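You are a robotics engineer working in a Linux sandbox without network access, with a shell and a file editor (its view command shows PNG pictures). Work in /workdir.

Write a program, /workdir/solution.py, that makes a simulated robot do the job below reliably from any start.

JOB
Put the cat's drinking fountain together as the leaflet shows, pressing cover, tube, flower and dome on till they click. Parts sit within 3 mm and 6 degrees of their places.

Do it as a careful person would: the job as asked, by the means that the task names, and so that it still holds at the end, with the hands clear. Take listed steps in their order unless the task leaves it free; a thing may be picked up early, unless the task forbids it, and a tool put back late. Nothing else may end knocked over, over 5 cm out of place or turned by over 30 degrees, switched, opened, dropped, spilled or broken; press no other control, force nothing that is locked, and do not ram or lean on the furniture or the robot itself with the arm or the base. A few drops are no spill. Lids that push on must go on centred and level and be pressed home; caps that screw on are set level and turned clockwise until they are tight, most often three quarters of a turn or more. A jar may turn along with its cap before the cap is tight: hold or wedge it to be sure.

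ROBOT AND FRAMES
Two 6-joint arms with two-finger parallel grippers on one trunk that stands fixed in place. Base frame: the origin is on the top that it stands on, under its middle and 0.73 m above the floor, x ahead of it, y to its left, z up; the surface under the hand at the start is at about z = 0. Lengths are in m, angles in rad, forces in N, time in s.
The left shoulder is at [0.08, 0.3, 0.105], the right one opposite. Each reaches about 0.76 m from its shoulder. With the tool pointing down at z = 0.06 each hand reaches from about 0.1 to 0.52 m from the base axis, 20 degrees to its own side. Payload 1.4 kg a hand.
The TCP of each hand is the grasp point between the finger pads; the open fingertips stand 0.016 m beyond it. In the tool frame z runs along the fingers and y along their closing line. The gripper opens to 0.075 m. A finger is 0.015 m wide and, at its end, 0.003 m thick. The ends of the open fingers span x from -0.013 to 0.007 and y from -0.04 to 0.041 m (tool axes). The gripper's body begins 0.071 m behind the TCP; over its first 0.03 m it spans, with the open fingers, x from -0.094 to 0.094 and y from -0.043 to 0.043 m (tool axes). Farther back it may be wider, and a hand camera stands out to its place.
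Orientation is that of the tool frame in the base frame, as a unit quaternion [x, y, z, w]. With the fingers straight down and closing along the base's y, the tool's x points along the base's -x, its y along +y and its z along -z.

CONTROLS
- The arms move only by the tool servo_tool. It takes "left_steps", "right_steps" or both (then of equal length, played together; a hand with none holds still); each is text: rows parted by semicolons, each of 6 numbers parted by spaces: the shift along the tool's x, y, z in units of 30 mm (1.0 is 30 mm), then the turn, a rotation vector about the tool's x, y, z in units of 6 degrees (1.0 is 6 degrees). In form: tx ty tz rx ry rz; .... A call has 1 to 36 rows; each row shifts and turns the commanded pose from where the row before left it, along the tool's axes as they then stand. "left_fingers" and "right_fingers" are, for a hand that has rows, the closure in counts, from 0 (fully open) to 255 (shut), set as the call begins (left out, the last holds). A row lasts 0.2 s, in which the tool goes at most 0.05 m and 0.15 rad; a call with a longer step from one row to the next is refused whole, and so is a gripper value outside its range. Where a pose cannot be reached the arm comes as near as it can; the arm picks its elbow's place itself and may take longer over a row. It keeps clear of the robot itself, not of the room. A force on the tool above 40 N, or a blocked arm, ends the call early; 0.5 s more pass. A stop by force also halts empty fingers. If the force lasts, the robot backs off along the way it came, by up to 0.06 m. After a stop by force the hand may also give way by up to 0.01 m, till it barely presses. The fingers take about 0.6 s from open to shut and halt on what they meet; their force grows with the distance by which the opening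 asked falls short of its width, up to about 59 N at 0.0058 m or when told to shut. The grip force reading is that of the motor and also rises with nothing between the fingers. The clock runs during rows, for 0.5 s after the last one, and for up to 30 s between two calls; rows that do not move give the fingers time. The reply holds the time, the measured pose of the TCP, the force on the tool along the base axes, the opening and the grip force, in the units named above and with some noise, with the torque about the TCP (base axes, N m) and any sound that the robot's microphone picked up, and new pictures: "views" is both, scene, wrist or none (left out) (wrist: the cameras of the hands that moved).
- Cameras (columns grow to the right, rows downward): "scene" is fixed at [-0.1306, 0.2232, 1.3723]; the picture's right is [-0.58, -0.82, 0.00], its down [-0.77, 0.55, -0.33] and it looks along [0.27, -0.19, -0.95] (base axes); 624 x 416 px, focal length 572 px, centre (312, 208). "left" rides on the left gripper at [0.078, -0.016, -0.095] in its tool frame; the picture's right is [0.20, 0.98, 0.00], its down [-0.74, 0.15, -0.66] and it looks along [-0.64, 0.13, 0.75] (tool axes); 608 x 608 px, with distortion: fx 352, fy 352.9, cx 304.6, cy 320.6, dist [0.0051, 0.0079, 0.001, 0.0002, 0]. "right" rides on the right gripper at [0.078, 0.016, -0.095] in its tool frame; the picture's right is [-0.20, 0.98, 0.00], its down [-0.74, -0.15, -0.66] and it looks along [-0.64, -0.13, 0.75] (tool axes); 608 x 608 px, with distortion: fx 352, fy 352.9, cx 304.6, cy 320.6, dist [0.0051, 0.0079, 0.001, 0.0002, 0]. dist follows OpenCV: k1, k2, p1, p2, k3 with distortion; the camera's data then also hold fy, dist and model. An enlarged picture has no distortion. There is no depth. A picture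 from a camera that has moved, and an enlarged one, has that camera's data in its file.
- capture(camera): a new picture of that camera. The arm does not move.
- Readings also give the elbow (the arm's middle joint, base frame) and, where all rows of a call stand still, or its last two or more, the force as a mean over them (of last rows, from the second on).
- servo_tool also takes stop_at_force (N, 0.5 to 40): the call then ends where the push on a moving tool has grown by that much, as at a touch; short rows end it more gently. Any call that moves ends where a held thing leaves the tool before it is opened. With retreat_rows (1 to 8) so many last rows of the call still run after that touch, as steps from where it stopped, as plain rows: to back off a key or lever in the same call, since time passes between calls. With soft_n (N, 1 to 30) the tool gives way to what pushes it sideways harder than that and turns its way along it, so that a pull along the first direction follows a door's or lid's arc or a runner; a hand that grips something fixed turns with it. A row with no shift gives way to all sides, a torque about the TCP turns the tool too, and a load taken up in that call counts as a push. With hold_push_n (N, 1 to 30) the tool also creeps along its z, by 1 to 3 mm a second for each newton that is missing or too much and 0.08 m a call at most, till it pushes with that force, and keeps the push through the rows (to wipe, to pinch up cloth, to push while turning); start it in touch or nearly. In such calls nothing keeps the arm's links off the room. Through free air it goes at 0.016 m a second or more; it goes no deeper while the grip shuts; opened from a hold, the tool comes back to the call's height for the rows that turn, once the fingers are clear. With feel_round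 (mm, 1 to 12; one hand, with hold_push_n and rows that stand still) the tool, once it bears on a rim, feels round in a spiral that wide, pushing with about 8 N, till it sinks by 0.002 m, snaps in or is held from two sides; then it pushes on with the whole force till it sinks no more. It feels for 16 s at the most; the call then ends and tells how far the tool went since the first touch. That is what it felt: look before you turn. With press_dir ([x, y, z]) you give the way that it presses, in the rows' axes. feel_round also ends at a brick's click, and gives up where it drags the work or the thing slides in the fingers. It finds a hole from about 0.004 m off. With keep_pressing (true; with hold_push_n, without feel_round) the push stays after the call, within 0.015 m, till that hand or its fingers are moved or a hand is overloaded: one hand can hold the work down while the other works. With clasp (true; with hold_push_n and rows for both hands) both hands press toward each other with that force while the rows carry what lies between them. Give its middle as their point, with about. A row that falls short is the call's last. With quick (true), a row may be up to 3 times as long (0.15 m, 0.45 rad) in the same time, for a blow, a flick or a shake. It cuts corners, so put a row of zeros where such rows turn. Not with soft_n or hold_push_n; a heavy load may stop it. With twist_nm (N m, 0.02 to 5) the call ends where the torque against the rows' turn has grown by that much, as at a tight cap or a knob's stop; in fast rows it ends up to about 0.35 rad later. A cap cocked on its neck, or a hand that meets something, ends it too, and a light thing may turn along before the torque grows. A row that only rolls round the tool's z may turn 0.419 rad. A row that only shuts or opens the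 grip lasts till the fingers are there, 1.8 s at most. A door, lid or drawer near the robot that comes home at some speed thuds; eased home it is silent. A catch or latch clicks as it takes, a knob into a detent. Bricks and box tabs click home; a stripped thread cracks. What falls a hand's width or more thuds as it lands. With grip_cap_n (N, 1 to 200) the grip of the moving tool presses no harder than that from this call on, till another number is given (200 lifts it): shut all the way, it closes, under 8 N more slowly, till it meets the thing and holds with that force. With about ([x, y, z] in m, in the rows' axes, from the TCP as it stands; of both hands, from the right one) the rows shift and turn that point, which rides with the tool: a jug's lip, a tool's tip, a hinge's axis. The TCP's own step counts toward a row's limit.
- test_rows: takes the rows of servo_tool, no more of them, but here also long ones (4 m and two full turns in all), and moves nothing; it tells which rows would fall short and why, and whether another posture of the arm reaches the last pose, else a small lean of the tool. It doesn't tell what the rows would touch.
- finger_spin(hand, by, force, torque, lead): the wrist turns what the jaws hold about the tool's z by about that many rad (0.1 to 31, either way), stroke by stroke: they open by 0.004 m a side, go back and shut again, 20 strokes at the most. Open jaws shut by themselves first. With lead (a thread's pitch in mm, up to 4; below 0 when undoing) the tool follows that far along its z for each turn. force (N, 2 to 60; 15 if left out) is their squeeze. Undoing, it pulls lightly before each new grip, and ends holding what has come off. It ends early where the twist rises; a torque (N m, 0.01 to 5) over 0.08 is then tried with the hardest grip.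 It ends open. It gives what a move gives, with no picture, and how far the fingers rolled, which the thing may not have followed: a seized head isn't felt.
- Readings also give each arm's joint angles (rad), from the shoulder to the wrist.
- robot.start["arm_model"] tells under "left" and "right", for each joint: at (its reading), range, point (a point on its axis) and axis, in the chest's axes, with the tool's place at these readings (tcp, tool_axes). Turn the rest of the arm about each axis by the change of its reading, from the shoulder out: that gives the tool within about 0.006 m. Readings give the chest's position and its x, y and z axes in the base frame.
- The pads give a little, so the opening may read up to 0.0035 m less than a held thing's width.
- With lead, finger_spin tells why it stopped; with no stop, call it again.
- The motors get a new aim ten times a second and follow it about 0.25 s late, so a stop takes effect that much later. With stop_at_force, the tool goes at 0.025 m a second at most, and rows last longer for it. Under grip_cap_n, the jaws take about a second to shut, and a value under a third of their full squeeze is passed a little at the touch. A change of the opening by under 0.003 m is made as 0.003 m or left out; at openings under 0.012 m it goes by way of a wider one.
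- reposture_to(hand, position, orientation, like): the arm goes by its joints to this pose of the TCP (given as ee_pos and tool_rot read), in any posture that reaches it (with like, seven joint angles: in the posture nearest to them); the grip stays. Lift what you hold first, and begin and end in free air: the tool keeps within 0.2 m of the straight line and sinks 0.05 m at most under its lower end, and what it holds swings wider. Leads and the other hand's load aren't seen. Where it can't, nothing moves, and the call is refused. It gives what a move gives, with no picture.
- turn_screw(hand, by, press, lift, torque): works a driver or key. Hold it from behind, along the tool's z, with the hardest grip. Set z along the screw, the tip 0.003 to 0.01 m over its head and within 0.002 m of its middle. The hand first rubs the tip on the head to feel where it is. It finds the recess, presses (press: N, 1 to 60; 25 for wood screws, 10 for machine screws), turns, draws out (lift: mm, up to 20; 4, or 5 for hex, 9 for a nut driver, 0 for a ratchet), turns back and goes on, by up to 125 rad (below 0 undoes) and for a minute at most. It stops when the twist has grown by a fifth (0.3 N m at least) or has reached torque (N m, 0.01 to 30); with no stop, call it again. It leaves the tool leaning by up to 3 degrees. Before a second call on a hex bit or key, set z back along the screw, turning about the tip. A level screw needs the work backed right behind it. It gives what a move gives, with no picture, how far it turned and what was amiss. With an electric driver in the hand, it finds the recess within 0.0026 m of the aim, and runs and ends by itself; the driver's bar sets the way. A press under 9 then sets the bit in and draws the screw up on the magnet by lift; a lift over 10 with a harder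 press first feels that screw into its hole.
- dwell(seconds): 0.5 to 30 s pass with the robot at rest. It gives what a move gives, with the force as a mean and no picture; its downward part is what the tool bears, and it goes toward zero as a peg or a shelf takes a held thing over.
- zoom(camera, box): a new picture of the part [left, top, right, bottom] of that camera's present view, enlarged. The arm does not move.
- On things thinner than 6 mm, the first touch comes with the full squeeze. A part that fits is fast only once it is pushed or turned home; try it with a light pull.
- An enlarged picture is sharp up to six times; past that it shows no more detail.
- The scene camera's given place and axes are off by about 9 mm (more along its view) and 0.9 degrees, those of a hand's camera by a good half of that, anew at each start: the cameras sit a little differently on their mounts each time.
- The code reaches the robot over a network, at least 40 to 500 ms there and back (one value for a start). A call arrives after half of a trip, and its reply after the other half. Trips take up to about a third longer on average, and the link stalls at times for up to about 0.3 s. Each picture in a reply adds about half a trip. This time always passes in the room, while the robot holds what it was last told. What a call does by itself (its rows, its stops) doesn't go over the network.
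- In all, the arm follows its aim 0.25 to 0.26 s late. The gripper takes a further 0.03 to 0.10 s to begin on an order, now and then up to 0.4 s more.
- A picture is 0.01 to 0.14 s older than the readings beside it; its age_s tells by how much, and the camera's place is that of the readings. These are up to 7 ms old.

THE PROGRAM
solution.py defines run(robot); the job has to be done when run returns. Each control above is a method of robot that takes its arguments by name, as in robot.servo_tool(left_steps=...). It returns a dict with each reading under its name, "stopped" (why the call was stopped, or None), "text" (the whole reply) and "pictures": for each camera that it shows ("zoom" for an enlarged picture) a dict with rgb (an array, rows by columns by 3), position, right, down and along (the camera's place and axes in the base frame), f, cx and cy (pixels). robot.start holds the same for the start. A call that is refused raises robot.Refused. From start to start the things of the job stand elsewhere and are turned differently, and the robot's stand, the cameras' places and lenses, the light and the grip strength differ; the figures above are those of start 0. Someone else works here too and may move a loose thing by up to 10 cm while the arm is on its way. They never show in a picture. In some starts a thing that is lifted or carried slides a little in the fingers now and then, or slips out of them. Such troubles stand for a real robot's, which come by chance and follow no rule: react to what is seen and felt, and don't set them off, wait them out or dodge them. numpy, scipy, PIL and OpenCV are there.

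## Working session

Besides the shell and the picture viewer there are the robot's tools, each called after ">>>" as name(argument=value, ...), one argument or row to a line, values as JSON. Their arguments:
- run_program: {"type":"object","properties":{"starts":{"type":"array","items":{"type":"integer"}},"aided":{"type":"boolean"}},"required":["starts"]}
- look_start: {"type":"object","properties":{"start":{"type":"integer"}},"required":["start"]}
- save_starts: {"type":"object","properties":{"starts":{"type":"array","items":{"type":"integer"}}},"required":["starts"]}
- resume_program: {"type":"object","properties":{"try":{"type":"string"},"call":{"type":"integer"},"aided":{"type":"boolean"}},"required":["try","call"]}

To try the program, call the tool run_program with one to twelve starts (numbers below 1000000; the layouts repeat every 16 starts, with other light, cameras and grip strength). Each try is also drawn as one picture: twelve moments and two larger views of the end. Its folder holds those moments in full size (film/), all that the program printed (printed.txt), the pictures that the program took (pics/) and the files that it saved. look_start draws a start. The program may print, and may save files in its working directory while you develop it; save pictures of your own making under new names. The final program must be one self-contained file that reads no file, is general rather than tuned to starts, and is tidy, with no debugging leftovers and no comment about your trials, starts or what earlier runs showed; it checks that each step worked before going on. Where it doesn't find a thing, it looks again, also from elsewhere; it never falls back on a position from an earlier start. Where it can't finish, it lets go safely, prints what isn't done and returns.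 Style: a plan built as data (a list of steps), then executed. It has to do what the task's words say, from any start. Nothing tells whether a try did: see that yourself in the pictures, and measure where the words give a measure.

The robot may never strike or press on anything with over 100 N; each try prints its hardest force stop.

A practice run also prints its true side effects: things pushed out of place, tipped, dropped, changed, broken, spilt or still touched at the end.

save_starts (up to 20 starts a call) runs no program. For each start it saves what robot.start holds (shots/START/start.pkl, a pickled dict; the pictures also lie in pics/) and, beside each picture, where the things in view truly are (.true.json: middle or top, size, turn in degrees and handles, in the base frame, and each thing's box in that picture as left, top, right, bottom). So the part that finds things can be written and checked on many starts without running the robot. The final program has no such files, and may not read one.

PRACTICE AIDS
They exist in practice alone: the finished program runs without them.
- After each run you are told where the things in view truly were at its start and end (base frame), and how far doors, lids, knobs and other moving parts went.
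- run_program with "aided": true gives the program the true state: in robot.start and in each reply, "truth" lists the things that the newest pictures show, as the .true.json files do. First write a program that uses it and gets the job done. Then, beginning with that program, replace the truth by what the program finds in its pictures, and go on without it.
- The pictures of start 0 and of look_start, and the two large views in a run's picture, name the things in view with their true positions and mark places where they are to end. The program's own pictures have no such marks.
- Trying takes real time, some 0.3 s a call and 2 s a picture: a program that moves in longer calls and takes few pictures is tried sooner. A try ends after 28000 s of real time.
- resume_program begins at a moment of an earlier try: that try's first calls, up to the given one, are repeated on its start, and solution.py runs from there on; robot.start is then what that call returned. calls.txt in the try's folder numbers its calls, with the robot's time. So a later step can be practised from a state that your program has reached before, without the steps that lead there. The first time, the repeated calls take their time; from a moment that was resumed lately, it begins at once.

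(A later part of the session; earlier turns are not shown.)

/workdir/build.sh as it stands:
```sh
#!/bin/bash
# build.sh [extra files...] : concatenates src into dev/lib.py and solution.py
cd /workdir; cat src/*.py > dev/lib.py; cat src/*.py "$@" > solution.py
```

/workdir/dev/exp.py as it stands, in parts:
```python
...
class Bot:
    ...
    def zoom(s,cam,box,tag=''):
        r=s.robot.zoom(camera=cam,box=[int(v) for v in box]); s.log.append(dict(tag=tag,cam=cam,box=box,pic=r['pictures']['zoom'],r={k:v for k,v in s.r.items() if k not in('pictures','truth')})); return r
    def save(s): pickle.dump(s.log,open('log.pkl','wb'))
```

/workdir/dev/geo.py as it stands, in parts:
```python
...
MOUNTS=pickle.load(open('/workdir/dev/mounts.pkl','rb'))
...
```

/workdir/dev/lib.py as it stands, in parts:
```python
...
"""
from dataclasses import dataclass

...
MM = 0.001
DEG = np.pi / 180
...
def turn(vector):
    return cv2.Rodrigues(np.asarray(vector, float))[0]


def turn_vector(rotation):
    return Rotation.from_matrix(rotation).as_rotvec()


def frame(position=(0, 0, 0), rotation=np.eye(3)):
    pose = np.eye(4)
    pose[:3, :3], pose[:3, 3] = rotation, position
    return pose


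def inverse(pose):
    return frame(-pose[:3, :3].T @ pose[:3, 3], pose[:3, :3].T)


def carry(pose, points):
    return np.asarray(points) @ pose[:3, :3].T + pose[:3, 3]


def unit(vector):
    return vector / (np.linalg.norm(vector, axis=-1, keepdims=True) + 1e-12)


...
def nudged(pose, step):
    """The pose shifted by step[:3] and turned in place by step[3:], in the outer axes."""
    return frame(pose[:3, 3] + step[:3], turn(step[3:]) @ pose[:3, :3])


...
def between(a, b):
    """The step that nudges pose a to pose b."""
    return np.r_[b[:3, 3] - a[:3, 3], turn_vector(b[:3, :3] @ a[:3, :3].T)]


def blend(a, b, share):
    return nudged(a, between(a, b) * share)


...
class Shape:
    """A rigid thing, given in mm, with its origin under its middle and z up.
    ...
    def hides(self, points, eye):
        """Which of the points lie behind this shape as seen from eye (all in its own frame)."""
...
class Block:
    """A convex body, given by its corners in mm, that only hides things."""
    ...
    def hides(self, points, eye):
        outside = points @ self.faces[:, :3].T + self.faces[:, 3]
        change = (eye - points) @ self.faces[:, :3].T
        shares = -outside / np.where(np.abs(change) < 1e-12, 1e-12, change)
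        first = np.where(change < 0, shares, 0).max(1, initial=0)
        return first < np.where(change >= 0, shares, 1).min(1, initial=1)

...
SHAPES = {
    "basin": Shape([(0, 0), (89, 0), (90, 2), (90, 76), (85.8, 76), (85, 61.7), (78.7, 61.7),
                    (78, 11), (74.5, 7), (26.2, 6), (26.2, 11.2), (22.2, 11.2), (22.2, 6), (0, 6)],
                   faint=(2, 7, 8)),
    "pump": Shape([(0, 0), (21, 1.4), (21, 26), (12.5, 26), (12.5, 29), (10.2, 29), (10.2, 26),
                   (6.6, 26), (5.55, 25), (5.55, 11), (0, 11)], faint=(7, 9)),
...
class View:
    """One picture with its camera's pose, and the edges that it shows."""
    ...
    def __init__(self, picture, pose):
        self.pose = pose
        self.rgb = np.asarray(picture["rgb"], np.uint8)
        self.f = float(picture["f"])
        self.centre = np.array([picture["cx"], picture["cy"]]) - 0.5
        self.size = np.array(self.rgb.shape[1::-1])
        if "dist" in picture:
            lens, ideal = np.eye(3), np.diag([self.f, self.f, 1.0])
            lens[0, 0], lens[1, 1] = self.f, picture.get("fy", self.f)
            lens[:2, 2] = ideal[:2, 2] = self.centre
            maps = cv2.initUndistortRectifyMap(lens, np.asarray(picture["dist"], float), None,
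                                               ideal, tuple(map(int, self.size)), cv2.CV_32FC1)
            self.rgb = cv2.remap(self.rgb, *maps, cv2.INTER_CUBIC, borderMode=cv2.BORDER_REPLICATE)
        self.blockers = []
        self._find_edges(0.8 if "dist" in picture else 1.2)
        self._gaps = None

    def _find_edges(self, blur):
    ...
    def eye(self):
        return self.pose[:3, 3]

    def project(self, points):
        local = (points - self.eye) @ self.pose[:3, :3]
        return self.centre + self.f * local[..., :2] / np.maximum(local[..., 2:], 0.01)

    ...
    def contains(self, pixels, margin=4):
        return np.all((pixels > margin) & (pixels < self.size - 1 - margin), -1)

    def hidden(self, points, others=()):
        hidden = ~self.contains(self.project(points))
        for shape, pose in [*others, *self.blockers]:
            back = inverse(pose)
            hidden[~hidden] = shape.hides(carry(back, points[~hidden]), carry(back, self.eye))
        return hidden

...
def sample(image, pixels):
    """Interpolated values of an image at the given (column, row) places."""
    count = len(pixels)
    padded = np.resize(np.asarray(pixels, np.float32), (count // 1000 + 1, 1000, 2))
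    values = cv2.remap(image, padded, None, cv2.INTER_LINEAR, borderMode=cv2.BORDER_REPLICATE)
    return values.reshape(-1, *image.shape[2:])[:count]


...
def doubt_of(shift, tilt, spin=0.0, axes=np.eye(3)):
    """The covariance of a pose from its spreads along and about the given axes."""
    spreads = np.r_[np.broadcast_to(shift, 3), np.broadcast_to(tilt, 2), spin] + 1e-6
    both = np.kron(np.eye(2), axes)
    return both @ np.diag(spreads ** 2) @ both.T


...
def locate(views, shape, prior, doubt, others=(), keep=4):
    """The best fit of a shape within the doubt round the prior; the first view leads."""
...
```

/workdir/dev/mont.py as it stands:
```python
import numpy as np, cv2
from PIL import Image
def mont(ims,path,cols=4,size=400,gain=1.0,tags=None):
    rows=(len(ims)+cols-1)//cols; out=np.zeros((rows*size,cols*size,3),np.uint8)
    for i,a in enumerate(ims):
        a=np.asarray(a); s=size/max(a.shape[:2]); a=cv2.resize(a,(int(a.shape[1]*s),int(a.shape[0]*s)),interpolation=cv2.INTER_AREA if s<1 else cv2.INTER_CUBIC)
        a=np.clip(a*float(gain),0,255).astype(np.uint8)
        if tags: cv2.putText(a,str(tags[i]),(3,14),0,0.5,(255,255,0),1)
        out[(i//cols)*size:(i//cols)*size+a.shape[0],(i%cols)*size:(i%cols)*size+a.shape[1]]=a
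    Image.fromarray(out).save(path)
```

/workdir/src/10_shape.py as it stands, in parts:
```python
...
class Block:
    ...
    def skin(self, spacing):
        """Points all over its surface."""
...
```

```bash
cd /workdir; cat > src/30_arm.py <<'E'


# ---------------------------------------------------------------- the arms

class Mishap(Exception):
    """Something did not go as it should; the step may be tried again."""


class Linkage:
    """The geometry of one arm; works on many postures at once."""

    def __init__(self, rest, limits, points, axes, tool):
        self.rest, self.limits, self.points, self.axes, self.tool = rest, limits, points, axes, tool
        self.crosses = np.cross(np.eye(3), axes[:, None])

    def bent(self, errors):
        """The same arm with offsets on its six joints and a lean of its base; the tool keeps
        its place in the posture of rest."""
        lean = frame(rotation=turn([*errors[6:8], 0]))
        lean[:3, 3] = self.tool[:3, 3] - carry(lean, self.pose(self.rest + errors[:6])[:3, 3])
        return Linkage(self.rest - errors[:6], self.limits, carry(lean, self.points),
                       self.axes @ lean[:3, :3].T, lean @ self.tool)

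    def chain(self, postures):
        """The tool's poses, and a point and the direction of each joint's axis."""
        turned = (postures - self.rest)[..., None, None]
        moves = np.zeros((*postures.shape, 4, 4)) + np.eye(4)
        moves[..., :3, :3] += (np.sin(turned) * self.crosses
                               + (1 - np.cos(turned)) * (self.crosses @ self.crosses))
        moves[..., :3, 3] = self.points - (moves[..., :3, :3] @ self.points[..., None])[..., 0]
        for joint in range(1, 6):
            moves[..., joint, :, :] = moves[..., joint - 1, :, :] @ moves[..., joint, :, :]
        points = (moves[..., :3, :3] @ self.points[..., None])[..., 0] + moves[..., :3, 3]
        axes = (moves[..., :3, :3] @ self.axes[..., None])[..., 0]
        return moves[..., 5, :, :] @ self.tool, points, axes

    def pose(self, postures):
        return self.chain(postures)[0]

    def solve(self, goals, seeds=None):
        """Postures for the given tool poses, and for each whether it is in reach."""
        goals = np.reshape(goals, (-1, 4, 4))
        postures = self.guess(goals) if seeds is None else np.zeros((len(goals), 6)) + seeds
        low, high = self.limits[:, 0] + JOINT_MARGIN, self.limits[:, 1] - JOINT_MARGIN
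        weights = np.array([1, 1, 1, 0.2, 0.2, 0.2])
        todo = np.arange(len(goals))
        for _ in range(25):
            tools, points, axes = self.chain(postures[todo])
            turns = turn_vector(goals[todo, :3, :3] @ tools[:, :3, :3].transpose(0, 2, 1))
            errors = np.c_[goals[todo, :3, 3] - tools[:, :3, 3], turns] * weights
            slopes = np.dstack([np.cross(axes, tools[:, None, :3, 3] - points), axes]) * weights
            steps = np.linalg.solve(slopes @ slopes.transpose(0, 2, 1) + 2e-5 * np.eye(6),
                                    slopes @ errors[..., None])[..., 0]
            postures[todo] += steps / np.maximum(1, np.abs(steps).max(1, keepdims=True) / 0.5)
            todo = todo[np.linalg.norm(errors, axis=1) > 5e-5]
            if not len(todo):
                break
        reached = np.all((postures > low) & (postures < high), 1)
        reached[todo] = False
        return postures, reached

    def guess(self, goals):
        """Postures that face the goals, with the wrist rolled about right."""
        wrist = carry(inverse(self.tool), self.points[4] + self.axes[4]
                      * ((self.points[5] - self.points[4]) @ self.axes[4]))
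        outward = (goals[:, :3, :3] @ wrist + goals[:, :3, 3] - self.points[0]) * [1, 1, 0]
        heading = np.arctan2(outward[:, 1], outward[:, 0])
        postures = np.tile(self.rest, (len(goals), 1))
        postures[:, 0] = -heading
        postures[:, 5] = np.arctan2(np.sum(goals[:, :3, 0] * np.cross(outward, Z), 1),
                                    np.sum(goals[:, :3, 1] * np.cross(Z, outward), 1))
        return postures


JOINT_MARGIN = 0.03
FRICTION = np.array([5, 8, 7, 6, 6, 7]) * 1e-3      # how far each joint trails its command
SHAKE = 0.016 * (-0.75) ** np.arange(7)             # a dying wiggle that frees the joints
FULL_GAP = 0.075

# One finger, in tool axes, with y counted outward from its gripping face.
FINGER_TIP = [(7, 0, 16), (-5, 0, 16), (7, 3, 14), (-5, 3, 14),
              (7, 0, -13), (7, 8, -13), (-30, 0, -13), (-30, 6, -13)]
FINGER_ROOT = [(7, 0, -13), (7, 8, -13), (-30, 0, -13), (-30, 6, -13),
               (7, 0, -71), (7, 28, -60), (-90, 0, -66), (-90, 10, -66), (-90, 10, -71)]
FINGER_OUTLINE = [[(7.05, 3.12, 13.1), (7.02, 7.39, -10.8)], [(7.27, 8.48, -14.8), (7.26, 22, -47)],
                  [(5, 0, 15), (-4, 0, 14.9)], [(-8.19, -0.48, 10.15), (-51.54, 2.36, -37.4)]]
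PALM = box((-94, 8), (-48, 48), (-105, -69))
WRIST = box((-82, -6), (-38, 38), (-215, -105))
CAMERA = box((8, 100), (-40, 40), (-125, -71))


def both_fingers(points, gap):
    return [(np.array(points) + [0, gap / 2 / MM, 0]) * [1, side, 1] for side in (-1, 1)]


@lru_cache(None)
def hand_blocks(gap_mm):
    fingers = [Block(corners) for piece in (FINGER_TIP, FINGER_ROOT)
               for corners in both_fingers(piece, gap_mm * MM)]
    return [*fingers, PALM, WRIST, CAMERA]


@lru_cache(None)
def hand_skin(gap_mm):
    return np.vstack([block.skin((3 if k < 2 else 8) * MM)
                      for k, block in enumerate(hand_blocks(gap_mm))])


class Arm:
    """One arm with its gripper and camera. Poses are true ones, as far as they are known."""

    def __init__(self, robot, name):
        self.robot, self.name = robot, name
        model = robot.start["arm_model"][name]
        self.joints = np.linalg.norm(model["axis"], axis=1) > 0.5
        rest, limits, points, axes = (np.array(model[key])[self.joints]
                                      for key in ("at", "range", "point", "axis"))
        chest = np.array(robot.start["chest position"])
        tool = frame(model["tcp"] + chest, upright(np.transpose(model["tool_axes"])))
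        self.told = self.true = Linkage(rest, limits, points + chest, unit(axes), tool)
        self.side = np.sign(points[0, 1])
        self.mount_error = np.eye(4)
        self.held = self.grip = None        # the thing in the fingers and its pose in tool axes
        self.read(robot.start)
        self.aim = self.reading             # where the present command would bring the reading

    def read(self, reply):
        value = lambda key: np.array(reply[f"{self.name}_{key}"])
        self.reading = frame(value("ee_pos"), Rotation.from_quat(value("tool_rot")).as_matrix())
        self.posture = value("joint angles")[self.joints]
        self.gap = float(value("finger_gap"))
        self.force = value("contact_force")

    def corrected(self, posture, reading, linkage=None):
        return (linkage or self.true).pose(posture) @ inverse(self.told.pose(posture)) @ reading

    @property
    def tool(self):
        return self.corrected(self.posture, self.reading)

    @property
    def blocks(self):
        return hand_blocks(round(self.gap / MM))

    def rows(self, postures, pace):
        """The rows that lead from the present aim through the postures, and the last pose."""
        rows, here = [], self.aim
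        for pose in self.told.pose(np.array(postures)):
            step = between(here, pose)
            count = int(max(np.linalg.norm(step[:3]) / pace, np.linalg.norm(step[3:]) / 0.14)) + 1
            for _ in range(count):
                rows.append((step.reshape(2, 3) / count @ here[:3, :3] / [[0.03], [6 * DEG]]).ravel())
                here = nudged(here, step / count)
        return rows, here

    def send(self, rows, **options):
        text = "; ".join(" ".join(f"{value:.4f}" for value in row) for row in rows)
        reply = self.robot.servo_tool(**{f"{self.name}_steps": text}, **options)
        self.read(reply)
        return reply

    def follow(self, postures, pace=0.04):
        rows, self.aim = self.rows(postures, pace)
        for first in range(0, len(rows), 36):
            reply = self.send(rows[first:first + 36])
            if reply["stopped"] or "out of reach" in reply["text"]:
                self.aim = self.reading
                raise Mishap(f"the {self.name} arm's move ended early: {reply['stopped']}")

    def line(self, goal, start=None):
        """Postures along the straight line to a tool pose."""
        start = self.tool if start is None else start
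        step = between(start, goal)
        count = int(max(np.linalg.norm(step[:3]) / 0.012, np.linalg.norm(step[3:]) / 0.08)) + 1
        poses = [nudged(start, step * (k + 1) / count) for k in range(count)]
        postures, reached = self.true.solve(poses, self.posture)
        if not reached[-1]:
            raise Mishap(f"the {self.name} arm cannot reach where it should go")
        return postures

    def glide(self, goal):
        """A short straight move, with the command leading each joint by its friction."""
        postures = self.line(goal)
        lead = FRICTION * np.tanh((postures - self.posture) / 0.004)
        self.follow([*(postures + lead), postures[-1] + lead[-1]])

    def settle(self, goal, within=1.0 * MM):
        """Brings the tool to rest at a pose in free air nearby."""
        for _ in range(5):
            postures = self.line(goal)
            self.follow([*postures, *(postures[-1] + SHAKE[:, None]), postures[-1]])
            miss = between(self.tool, goal)
            self.aim = blend(self.aim, self.reading, 0.8)
            if np.linalg.norm(miss * [1, 1, 0.4, 0.05, 0.05, 0.02]) < within:
                return

    def set_fingers(self, gap, squeeze=200):
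        closure = int(np.clip(255 * (1 - gap / FULL_GAP), 0, 255))
        return self.send(np.zeros((4 if gap else 7, 6)), grip_cap_n=squeeze,
                         **{f"{self.name}_fingers": closure})

    def look(self, points=None):
        """A picture: the whole view, or enlarged to show the given points of the room."""
        if points is None:
            return self.view_of(self.robot.capture(camera=self.name)["pictures"][self.name])
        lens = self.robot.start["pictures"][self.name]
        mount = inverse(self.start_reading) @ camera_pose(lens)
        local = carry(inverse(self.tool @ self.mount_error @ mount), points)
        pixels = lens["f"] * local[:, :2] / np.maximum(local[:, 2:], 0.02) + [lens["cx"], lens["cy"]]
        size = np.array(np.shape(lens["rgb"])[1::-1])
        low, high = np.clip(pixels.min(0), 0, size), np.clip(pixels.max(0), 0, size)
        side = int(np.clip((high - low).max() + 16, size.min() / 5, size.min()))
        corner = np.clip((low + high - side) / 2, 0, size - side).astype(int)
        reply = self.robot.zoom(camera=self.name, box=[*corner.tolist(), *(corner + side).tolist()])
        return self.view_of(reply["pictures"]["zoom"])

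    def view_of(self, picture):
        view = View(picture, None)
        view.arm, view.posture, view.reading, view.blocks = self, self.posture, self.reading, self.blocks
        view.mount = inverse(self.reading) @ camera_pose(picture)
        self.place_view(view)
        return view

    def place_view(self, view):
        tool = self.corrected(view.posture, view.reading)
        view.pose = tool @ self.mount_error @ view.mount
        view.blockers = [(block, tool) for block in view.blocks[:5]]

    def measure_mount(self):
        """Finds how the camera sits on the hand from where its own open fingers show."""
        outline = Shape(marks=[line for piece in FINGER_OUTLINE for line in both_fingers(piece, self.gap)],
                        fold=1)
        views = [self.look(), self.look(carry(self.tool, outline.corners))]
        for view in views:
            view.blockers = []
        doubt = doubt_of(4 * MM, 0.4 * DEG, 0.4 * DEG)
        fit = locate(views, outline, self.tool, doubt)
        self.mount_error = inverse(fit.pose) @ self.tool @ self.mount_error
        return fit.support


def upright(matrix):
    return Rotation.from_matrix(matrix).as_matrix()


def camera_pose(picture):
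    return frame(picture["position"], upright(np.c_[picture["right"], picture["down"], picture["along"]]))
E
sed -i 's/^from dataclasses import dataclass/from dataclasses import dataclass\nfrom functools import lru_cache/' src/00_head.py
sed -i 's/        self.aim = self.reading             # where/        self.start_reading = self.reading\n        self.aim = self.reading             # where/' src/30_arm.py
cat src/*.py > dev/lib.py; cd dev; cat > t13.py <<'E'
from geo import *
np.set_printoptions(precision=3,suppress=True,linewidth=170)
class R: start=pickle.load(open('../shots/0/start.pkl','rb'))
for h in ('left','right'):
    a=Arm(R,h); print(between(a.told.pose(a.posture),a.reading))
    rng=np.random.default_rng(0); Q=np.c_[rng.uniform(-1.5,1.5,2000),rng.uniform(-.4,1.3,2000),rng.uniform(.5,2.4,2000),rng.uniform(-.2,1.5,2000),rng.uniform(.7,2.4,2000),rng.uniform(-2,2,2000)]
    G=a.told.pose(Q); t=time.time(); q,ok=a.told.solve(G); print(time.time()-t,ok.mean(),np.mean(np.abs(q-Q).max(1)<0.01),np.abs(a.told.guess(G)-Q).mean(0))
    e=np.r_[rng.normal(0,.02,8)]; b=a.told.bent(e); print(between(a.told.pose(a.told.rest),b.pose(a.told.rest)))
print(len(hand_skin(40)),{k:len(s.skin) for k,s in SHAPES.items()})
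E
python t13.py
```

```text
[ 0.    -0.     0.001  0.001 -0.003  0.   ]
0.045773983001708984 0.996 0.995 [0.011 0.419 0.485 0.727 0.422 0.011]
[-0.     0.    -0.    -0.005 -0.036 -0.063]
[-0.     0.     0.     0.001 -0.    -0.001]
0.0915839672088623 0.605 0.605 [1.519 0.42  0.495 0.779 0.422 1.987]
[ 0.     0.     0.     0.006 -0.036  0.063]
2596 {'basin': 15045, 'pump': 2768, 'impeller': 1967, 'cover': 2492, 'foam ring': 1622, 'tube': 2793, 'dish': 7479, 'filter': 1730, 'plate': 6421, 'flower': 1755, 'dome': 1939}
```

```bash
cd /workdir; python - <<'E'
s=open('src/30_arm.py').read()
s=s.replace('''        heading = np.arctan2(outward[:, 1], outward[:, 0])
        postures = np.tile(self.rest, (len(goals), 1))
        postures[:, 0] = -heading
        postures[:, 5] = np.arctan2(np.sum(goals[:, :3, 0] * np.cross(outward, Z), 1),
                                    np.sum(goals[:, :3, 1] * np.cross(Z, outward), 1))
''','''        left = np.cross(Z, outward)
        roll = np.arctan2(-np.sum(goals[:, :3, 0] * left, 1), np.sum(goals[:, :3, 1] * left, 1))
        postures = np.tile(self.rest, (len(goals), 1))
        postures[:, 0] = np.arctan2(outward[:, 1], outward[:, 0]) * np.sign(self.axes[0, 2])
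        postures[:, 5] = roll * np.sign(self.axes[5, 2])
''')
open('src/30_arm.py','w').write(s)
E
cat src/*.py > dev/lib.py; cd dev; python t13.py; python - <<'E'
import pickle
m=pickle.load(open('/workdir/shots/0/start.pkl','rb'))['arm_model']['right']
for k in ('range','axis'): print(m[k])
E
```

```text
[ 0.    -0.     0.001  0.001 -0.003  0.   ]
0.05396389961242676 0.996 0.995 [0.011 0.419 0.485 0.727 0.422 0.011]
[-0.     0.    -0.    -0.005 -0.036 -0.063]
[-0.     0.     0.     0.001 -0.    -0.001]
0.05592703819274902 0.996 0.995 [0.011 0.42  0.495 0.779 0.422 0.011]
[ 0.     0.     0.     0.006 -0.036  0.063]
2596 {'basin': 15045, 'pump': 2768, 'impeller': 1967, 'cover': 2492, 'foam ring': 1622, 'tube': 2793, 'dish': 7479, 'filter': 1730, 'plate': 6421, 'flower': 1755, 'dome': 1939}
[[-2.58309, 3.01942], [-1.53589, 2.05949], [0.0, 0.0], [0.03491, 3.05433], [-1.53589, 1.53589], [0.03491, 3.10669], [-2.05949, 2.05949]]
[[0.0, 0.0, 1.0], [-0.0094, 1.0, 0.0], [0.0, 0.0, 0.0], [-0.0094, 1.0, 0.0], [-0.0094, 1.0, 0.0], [-0.9997, -0.0094, 0.0235], [-0.0236, 0.0067, -0.9997]]
```

```bash
cd /workdir; cat > src/40_find.py <<'E'


# ---------------------------------------------------------------- finding things

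class TopView:
    """The pictures merged into one map of logarithmic colour at a given height."""
    CELL = 2 * MM
    LOW, HIGH = np.array([-0.06, -0.5]), np.array([0.64, 0.5])

    def __init__(self, views, level):
        self.level = level
        xs, ys = (np.arange(low, high, self.CELL) for low, high in zip(self.LOW, self.HIGH))
        points = np.stack(np.meshgrid(xs, ys, [level], indexing="ij"), -1).reshape(-1, 3)
        total, weight = np.zeros((len(points), 3)), np.zeros(len(points))
        self.best = np.zeros(len(points), int)
        best_weight = np.zeros(len(points))
        for index, view in enumerate(views):
            pixels = view.project(points)
            near = np.flatnonzero(view.contains(pixels))
            rays = view.eye - points[near]
            quality = (rays[:, 2] / np.sum(rays ** 2, 1) ** 1.25) ** 5 * sample(view.free, pixels[near])
            near, quality = near[quality > 0], quality[quality > 0]
            colour = np.log(sample(cv2.blur(view.rgb, (2, 2)), pixels[near]) + 6.0)
            shared = weight[near] > 0.05 * quality
            if shared.sum() > 200:
                known = total[near[shared]] / weight[near[shared], None]
                good = np.minimum(quality, weight[near])[shared]
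                colour += np.median((known - colour[shared])[good > np.median(good)], 0)
            total[near] += colour * quality[:, None]
            weight[near] += quality
            self.best[near[quality > best_weight[near]]] = index
            best_weight[near] = np.maximum(best_weight[near], quality)
        self.seen = (weight > 0).reshape(len(xs), len(ys))
        self.colour = (total / np.maximum(weight, 1e-30)[:, None]).reshape(len(xs), len(ys), 3)
E
python - <<'E'
s=open('/workdir/src/20_view.py').read()
s=s.replace('''    @property
    def eye(self):''','''    @cached_property
    def free(self):
        """For each pixel: 0 where the hand hides the room, rising to 1 well inside the rest."""
        columns, rows = (np.arange(0, size, 8) + 3.5 for size in self.size)
        pixels = np.stack(np.meshgrid(columns, rows), -1).reshape(-1, 2)
        seen = ~self.hidden(self.eye + 0.3 * self.rays(pixels)).reshape(len(rows), len(columns))
        inside = cv2.distanceTransform(seen.astype(np.uint8), cv2.DIST_L2, 3)
        return cv2.resize(np.clip(inside / 4 - 0.3, 0, 1), tuple(map(int, self.size))) ** 3

    @property
    def eye(self):''')
s=s.replace('''    @property
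    def gaps(self):
        """For each direction, every pixel's distance to the next edge that runs that way."""
        if self._gaps is None:
            self._gaps = np.empty((self.BINS, *self.size[::-1]), np.float32)
            for k in range(self.BINS):
                alike = np.cos(2 * (self.headings - k * np.pi / self.BINS)) > np.cos(48 * DEG)
                empty = np.ones(self.size[::-1], np.uint8)
                columns, rows = np.round(self.edge_points[alike]).astype(int).T
                empty[rows, columns] = 0
                self._gaps[k] = cv2.distanceTransform(empty, cv2.DIST_L2, 3)
        return self._gaps
''','''    @cached_property
    def gaps(self):
        """For each direction, every pixel's distance to the next edge that runs that way."""
        gaps = np.empty((self.BINS, *self.size[::-1]), np.float32)
        for k in range(self.BINS):
            alike = np.cos(2 * (self.headings - k * np.pi / self.BINS)) > np.cos(48 * DEG)
            empty = np.ones(self.size[::-1], np.uint8)
            columns, rows = np.round(self.edge_points[alike]).astype(int).T
            empty[rows, columns] = 0
            gaps[k] = cv2.distanceTransform(empty, cv2.DIST_L2, 3)
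        return gaps
''').replace("        self._gaps = None\n","")
open('/workdir/src/20_view.py','w').write(s)
E
sed -i 's/^from functools import lru_cache/from functools import cached_property, lru_cache/' src/00_head.py
cat src/*.py > dev/lib.py; cd dev; cat > rep.py <<'E'
from geo import *
np.set_printoptions(precision=2,suppress=True,linewidth=170)
U=np.array([MM,MM,MM,DEG,DEG,DEG])
def survey008(s):
    class R: start=pickle.load(open(f'/workdir/shots/{s}/start.pkl','rb'))
    arms={h:Arm(R,h) for h in ('left','right')}; views=[]; tr={}
    for h,a in arms.items(): a.mount_error=inverse(MOUNTS[s,h]@frame([0,0,-.001]))
    for l in pickle.load(open(f'/workdir/runs/008_start{s}/log.pkl','rb')):
        for t in l.get('truth') or []: tr[t['name'],t['centre'][1]>0 if t['name']=='carbon filter' else 0]=t
        if l['tag'][0]=='s': a=arms[l['cam']]; a.read(l['r']); views.append(a.view_of(l['pic'])); views[-1].tag=l['tag']
    return arms,views,list(tr.values())
def topimg(m): a=np.exp(m.colour)-6; return (255*(a/np.percentile(a,99.5)).clip(0,1)**.8*m.seen[...,None])[::-1,::-1]
E
cat > t14.py <<'E'
from rep import *
ims=[]
for s in (1,7,8,11):
    arms,views,tr=survey008(s); t=time.time(); m=TopView(views,0.025); print(time.time()-t); ims.append(topimg(m))
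a=np.vstack([np.hstack(ims[:2]),np.hstack(ims[2:])]); Image.fromarray(cv2.resize(a.astype(np.uint8),None,fx=1.5,fy=1.5)).save('../pics/a.png')
E
python t14.py
```

```text
Traceback (most recent call last):
  File "/workdir/dev/t14.py", line 4, in <module>
    arms,views,tr=survey008(s); t=time.time(); m=TopView(views,0.025); print(time.time()-t); ims.append(topimg(m))
                  ~~~~~~~~~^^^
  File "/workdir/dev/rep.py", line 10, in survey008
    if l['tag'][0]=='s': a=arms[l['cam']]; a.read(l['r']); views.append(a.view_of(l['pic'])); views[-1].tag=l['tag']
                           ~~~~^^^^^^^^^^
KeyError: 'scene'
```

View /workdir/pics/a.png

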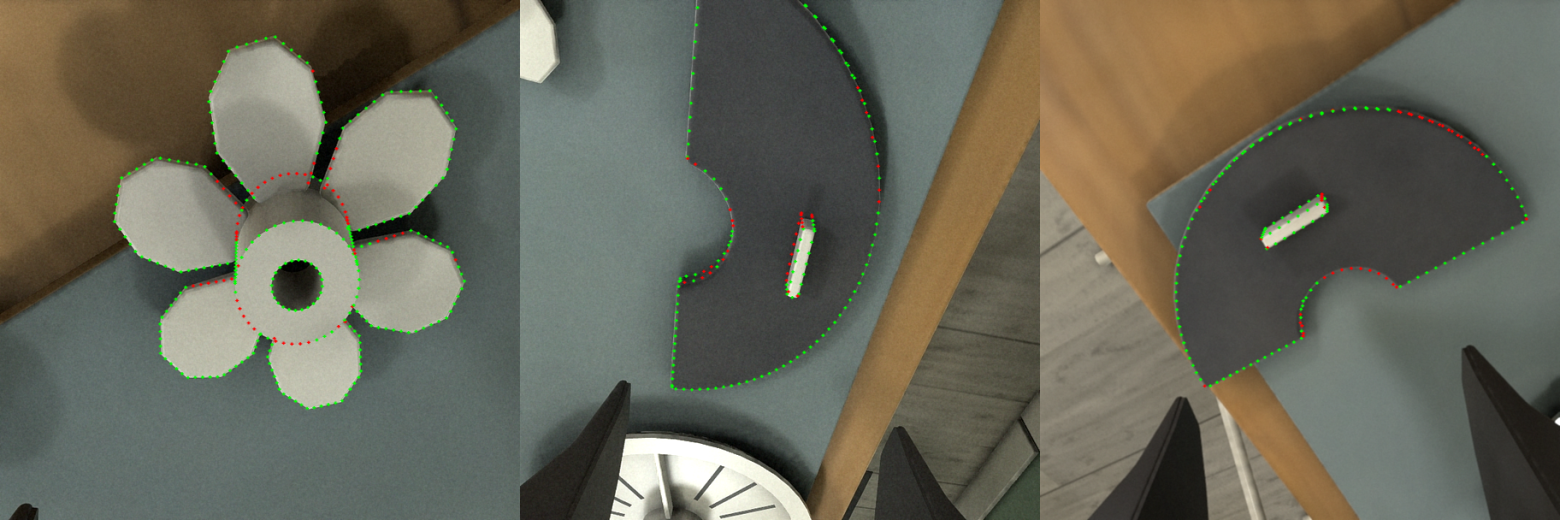

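```bash
cd /workdir/dev; sed -i "s/if l\['tag'\]\[0\]=='s':/if l['tag'][:1]=='s' and l['cam']!='scene':/" rep.py; python t14.py
```

```text
0.34391069412231445
0.3256371021270752
0.33107733726501465
0.3122427463531494
```

View /workdir/pics/a.png

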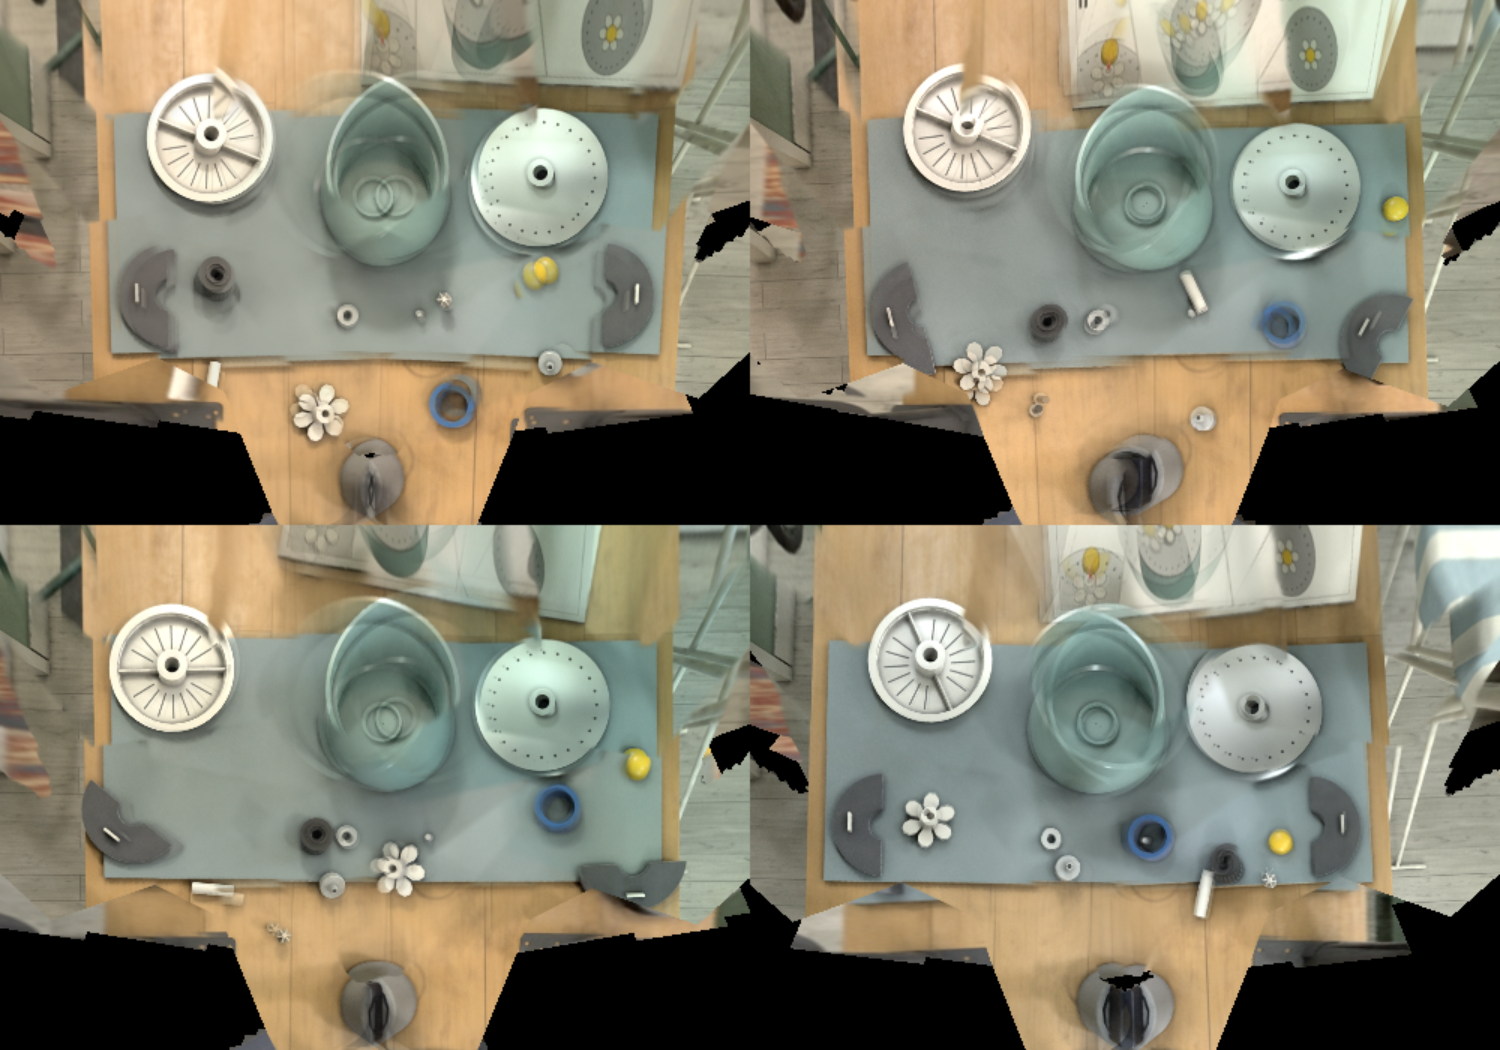

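```bash
cd /workdir; python - <<'E'
s=open('src/30_arm.py').read()
s=s.replace('''    def rows(self, postures, pace):''','''    def posture_at(self, heading, radius, height, pitch, roll):
        """The posture that holds the tool so, seen from the arm's base; angles in degrees,
        counted toward the other arm."""
        facing = turn(-self.side * heading * DEG * Z)
        rotation = facing @ turn(-pitch * DEG * Y) @ turn(-self.side * roll * DEG * Z) @ turn(np.pi * Y)
        position = self.told.points[0] * [1, 1, 0] + facing @ [radius, 0, height]
        postures, reached = self.told.solve(frame(position, rotation))
        return postures[0] if reached[0] else None

    def rows(self, postures, pace):''')
open('src/30_arm.py','w').write(s)
E
cat src/*.py > dev/lib.py; cd dev; cat > t15.py <<'E'
from rep import *
arms,views,tr=survey008(11); a=arms['left']; v=views[0]; a.true=a.told; free=v.free
xs,ys=np.arange(0.0,0.56,.01),np.arange(-0.03,0.44,.01); pts=np.stack(np.meshgrid(xs,ys,[.02],indexing='ij'),-1).reshape(-1,3)
need=~((pts[:,0]<0.1)&(pts[:,1]>0.2))&(np.hypot(pts[:,0],pts[:,1])>0.06)&(np.hypot(pts[:,0]-.375,pts[:,1]+.015)>0.09)
wt=need*np.where(pts[:,0]>0.42,0.4,1)*np.where(pts[:,0]<0.16,2,1)
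C=[];Q=[]
for hd in range(-30,111,10):
  for r in (.13,.16,.19,.23,.27,.31,.36,.42):
    for roll in (-110,-80,-45,0,45,80,110):
      if r<0.16 and abs(roll)<70: continue
      for pitch in (-5,0,10,20):
        if r<0.23 and pitch>0: continue
        for z in (.18,.16,.135):
            q=a.posture_at(hd,r,z,pitch,roll)
            if q is not None: break
        if q is None: continue
        T=a.told.pose(q)
        if T[0,3]<0.05 or T[1,3]<0.03 and T[0,3]<0.2: continue
        v.pose=T@v.mount; px=v.project(pts); rays=v.eye-pts; d=np.linalg.norm(rays,axis=1)
        B=frame([.375,-.015,.009]); vis=v.contains(px)*(sample(free,px)>0.9); vis[vis]&=~SHAPES['basin'].hides(carry(inverse(B),pts[vis]),carry(inverse(B),v.eye))
        Q.append(vis*np.clip(rays[:,2]/d/d/3.0,0,1)**2); C.append((hd,r,z,pitch,roll))
Q=np.array(Q); print(len(C))
def val(best,second): return ((best+0.25*second)*wt).sum(-1)/wt.sum()
for N in (8,10):
  S=[C.index((40,.42,.18,20,0))]
  for it in range(4*N):
    if len(S)==N: S.pop(1)
    M=np.sort(np.vstack([Q[S],np.zeros((2,len(pts)))]),0)[::-1]
    S.append(int(np.argmax(val(np.maximum(Q,M[0]),np.maximum(np.minimum(Q,M[0]),M[1])))))
  print(sorted(C[i] for i in S)); M=Q[S].max(0); print((M*wt).sum()/wt.sum())
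for row in np.where(need,(M*9.9).astype(int),-1).reshape(len(xs),len(ys))[::-2,::-1]: print(''.join(' ' if c<0 else str(c) for c in row))
E
time python t15.py
```

```text
1698
[(-30, 0.19, 0.135, 0, 110), (-10, 0.31, 0.18, 10, 110), (10, 0.23, 0.16, 0, -80), (30, 0.27, 0.18, 10, -110), (40, 0.42, 0.18, 20, 0), (60, 0.27, 0.18, 10, -80), (80, 0.19, 0.16, 0, -80), (90, 0.23, 0.18, 10, -80)]
0.9161280558023448
[(-20, 0.19, 0.16, 0, -45), (-10, 0.36, 0.16, 0, 110), (10, 0.36, 0.18, 10, -110), (20, 0.16, 0.16, 0, -45), (20, 0.42, 0.18, 20, -110), (40, 0.19, 0.16, 0, -80), (40, 0.42, 0.18, 20, 0), (60, 0.27, 0.16, 0, 80), (80, 0.23, 0.18, 10, -110), (90, 0.23, 0.18, 10, -80)]
0.965399281893873
12299998877766777888997888999999999333300000002
99999999998877888999999999999999999944440000033
99999999999985899999999999999999999955554440000
29999999999955999999999999999999999966650000000
29999999999959999999999999999999999997700000000
299999999999999999999999999999999999980000     
399999999999999999999999999999999999991        
3999999999999999999999999999999999999          
399999999999999999999999999999999999           
399999999999999999999999999999999999           
399999999999999977999999999999999991           
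3999999999999999669999999999999777771          
09999999999999997799999999999988888882         
9999999999999998889999999999989999999999       
99999999999999999999999999999999999999999999999
99999999999999999999999999999999999999999999999
99999999999999999999999999999999999999999999999
99999999999999999999999999999999999999999999966
49999999999999999999999999999999999999999999777
59999999999999999999999999999999999999999999988
99999999999999999999999999999999999999999999999
99999999999999999999999999999999999999999999999
88999999999999999999999999999999999999999999999
78899999999999989999999999999999999999999999999
                        99999999999999999999999
                        9999999999999999999 999
                        999999999999999        
                        99999999999999         
                        09999999999999         
real	0m7.354s
user	0m6.888s
sys	0m0.740s
```

```bash
cd /workdir; cat > dev/rec.py <<'E'


import pickle as _pickle, time as _time
class Rec:
    def __init__(s,robot): s.robot=robot; s.start=robot.start; s.Refused=robot.Refused; s.log=[('start',{},robot.start)]; s.truth={}
    def __getattr__(s,name):
        def call(**kw):
            r=getattr(s.robot,name)(**kw); s.log.append((name,kw,r))
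            for t in r.get('truth') or []: s.truth[t['name'],t['centre'][1]>0 if t['name']=='carbon filter' else 0]=t
            return r
        return call
    def save(s): _pickle.dump(s.log,open('log.pkl','wb'))
E
cat > dev/x2.py <<'E'
LOOKOUTS=[(-4,.36,.135,4,0),(40,.42,.18,20,0),(48,.31,.165,6,0),(60,.27,.16,0,80),(-10,.31,.18,10,110),(-20,.19,.16,0,-45),(10,.23,.16,0,-80),(40,.19,.16,0,-80),(90,.23,.18,10,-80),(60,.27,.18,10,-80),(20,.42,.18,20,-110)]
def run(robot):
    robot=Rec(robot)
    for h in ('left','right'):
        a=Arm(robot,h); print(h,round(a.measure_mount(),2))
        for spec in LOOKOUTS+[(-5,.26,.16,0,0)]:
            q=a.posture_at(*spec); P=np.linspace(a.posture,q,12)[1:]
            rows,_=a.rows(P,0.04)
            t=robot.test_rows(**{h+'_steps':"; ".join(" ".join(f"{v:.4f}" for v in r) for r in rows[:36])})['text']
            if 'every row' not in t: print(spec,t[:300]); continue
            a.follow([*P,q]); a.look()
    robot.save()
E
./build.sh dev/rec.py dev/x2.py
```

```text
(no output)
```

>>> run_program(
  starts=[0],
  aided=true,
)

```text
start 0: the program ran to its end; ended at 91 s after 76 calls; force stops 0; side effects: none; picture: runs/010_start0/film.png
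truly, at the start (base frame, m): cordless pump middle [0.155, -0.083, 0.021], turned 130.0 degrees; impeller middle [0.284, -0.184, 0.021], turned -172.0 degrees; foam ring middle [0.152, -0.219, 0.016], turned 16.0 degrees; filter dish middle [0.441, 0.268, 0.022], turned 129.0 degrees; carbon filter middle [0.225, 0.333, 0.019], turned 41.0 degrees; carbon filter middle [0.234, -0.354, 0.019], turned -23.0 degrees; drinking plate middle [0.4, -0.225, 0.021], turned -90.0 degrees; impeller cover middle [0.191, -0.017, 0.021], turned -180.0 degrees; riser tube middle [0.23, -0.238, 0.017], turned 67.0 degrees; flower spout middle [0.181, 0.186, 0.022], turned 64.0 degrees; flower dome middle [0.226, -0.157, 0.018], turned 7.0 degrees; fountain leaflet middle [0.615, -0.164, 0.133], turned -91.0 degrees; fountain basin middle [0.375, -0.015, 0.047], turned -90.0 degrees; drying board middle [0.33, -0.015, 0.012], turned -90.0 degrees; linen napkin middle [0.568, -0.602, 0.131], its own corners [[0.735, -0.441, 0.132], [0.431, -0.437, 0.134], [0.413, -0.744, 0.131], [0.718, -0.749, 0.131]], 100% lying open
truly, at the end (base frame, m): cordless pump middle [0.155, -0.083, 0.021], turned 130.0 degrees; impeller middle [0.284, -0.184, 0.021], turned -172.0 degrees; foam ring middle [0.152, -0.219, 0.016], turned 16.0 degrees; filter dish middle [0.441, 0.268, 0.022], turned 129.0 degrees; carbon filter middle [0.225, 0.333, 0.019], turned 41.0 degrees; carbon filter middle [0.234, -0.354, 0.019], turned -23.0 degrees; drinking plate middle [0.4, -0.225, 0.021], turned -90.0 degrees; impeller cover middle [0.191, -0.017, 0.021], turned -180.0 degrees; riser tube middle [0.23, -0.238, 0.017], turned 67.0 degrees; flower spout middle [0.181, 0.186, 0.022], turned 64.0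 degrees; flower dome middle [0.226, -0.157, 0.018], turned 7.0 degrees; fountain leaflet middle [0.615, -0.164, 0.133], turned -91.0 degrees; fountain basin middle [0.375, -0.015, 0.047], turned -90.0 degrees; drying board middle [0.33, -0.015, 0.012], turned -90.0 degrees; linen napkin middle [0.568, -0.602, 0.131], its own corners [[0.735, -0.441, 0.132], [0.431, -0.437, 0.134], [0.413, -0.744, 0.131], [0.718, -0.749, 0.131]], 100% lying open
left 0.95
right 0.96
```

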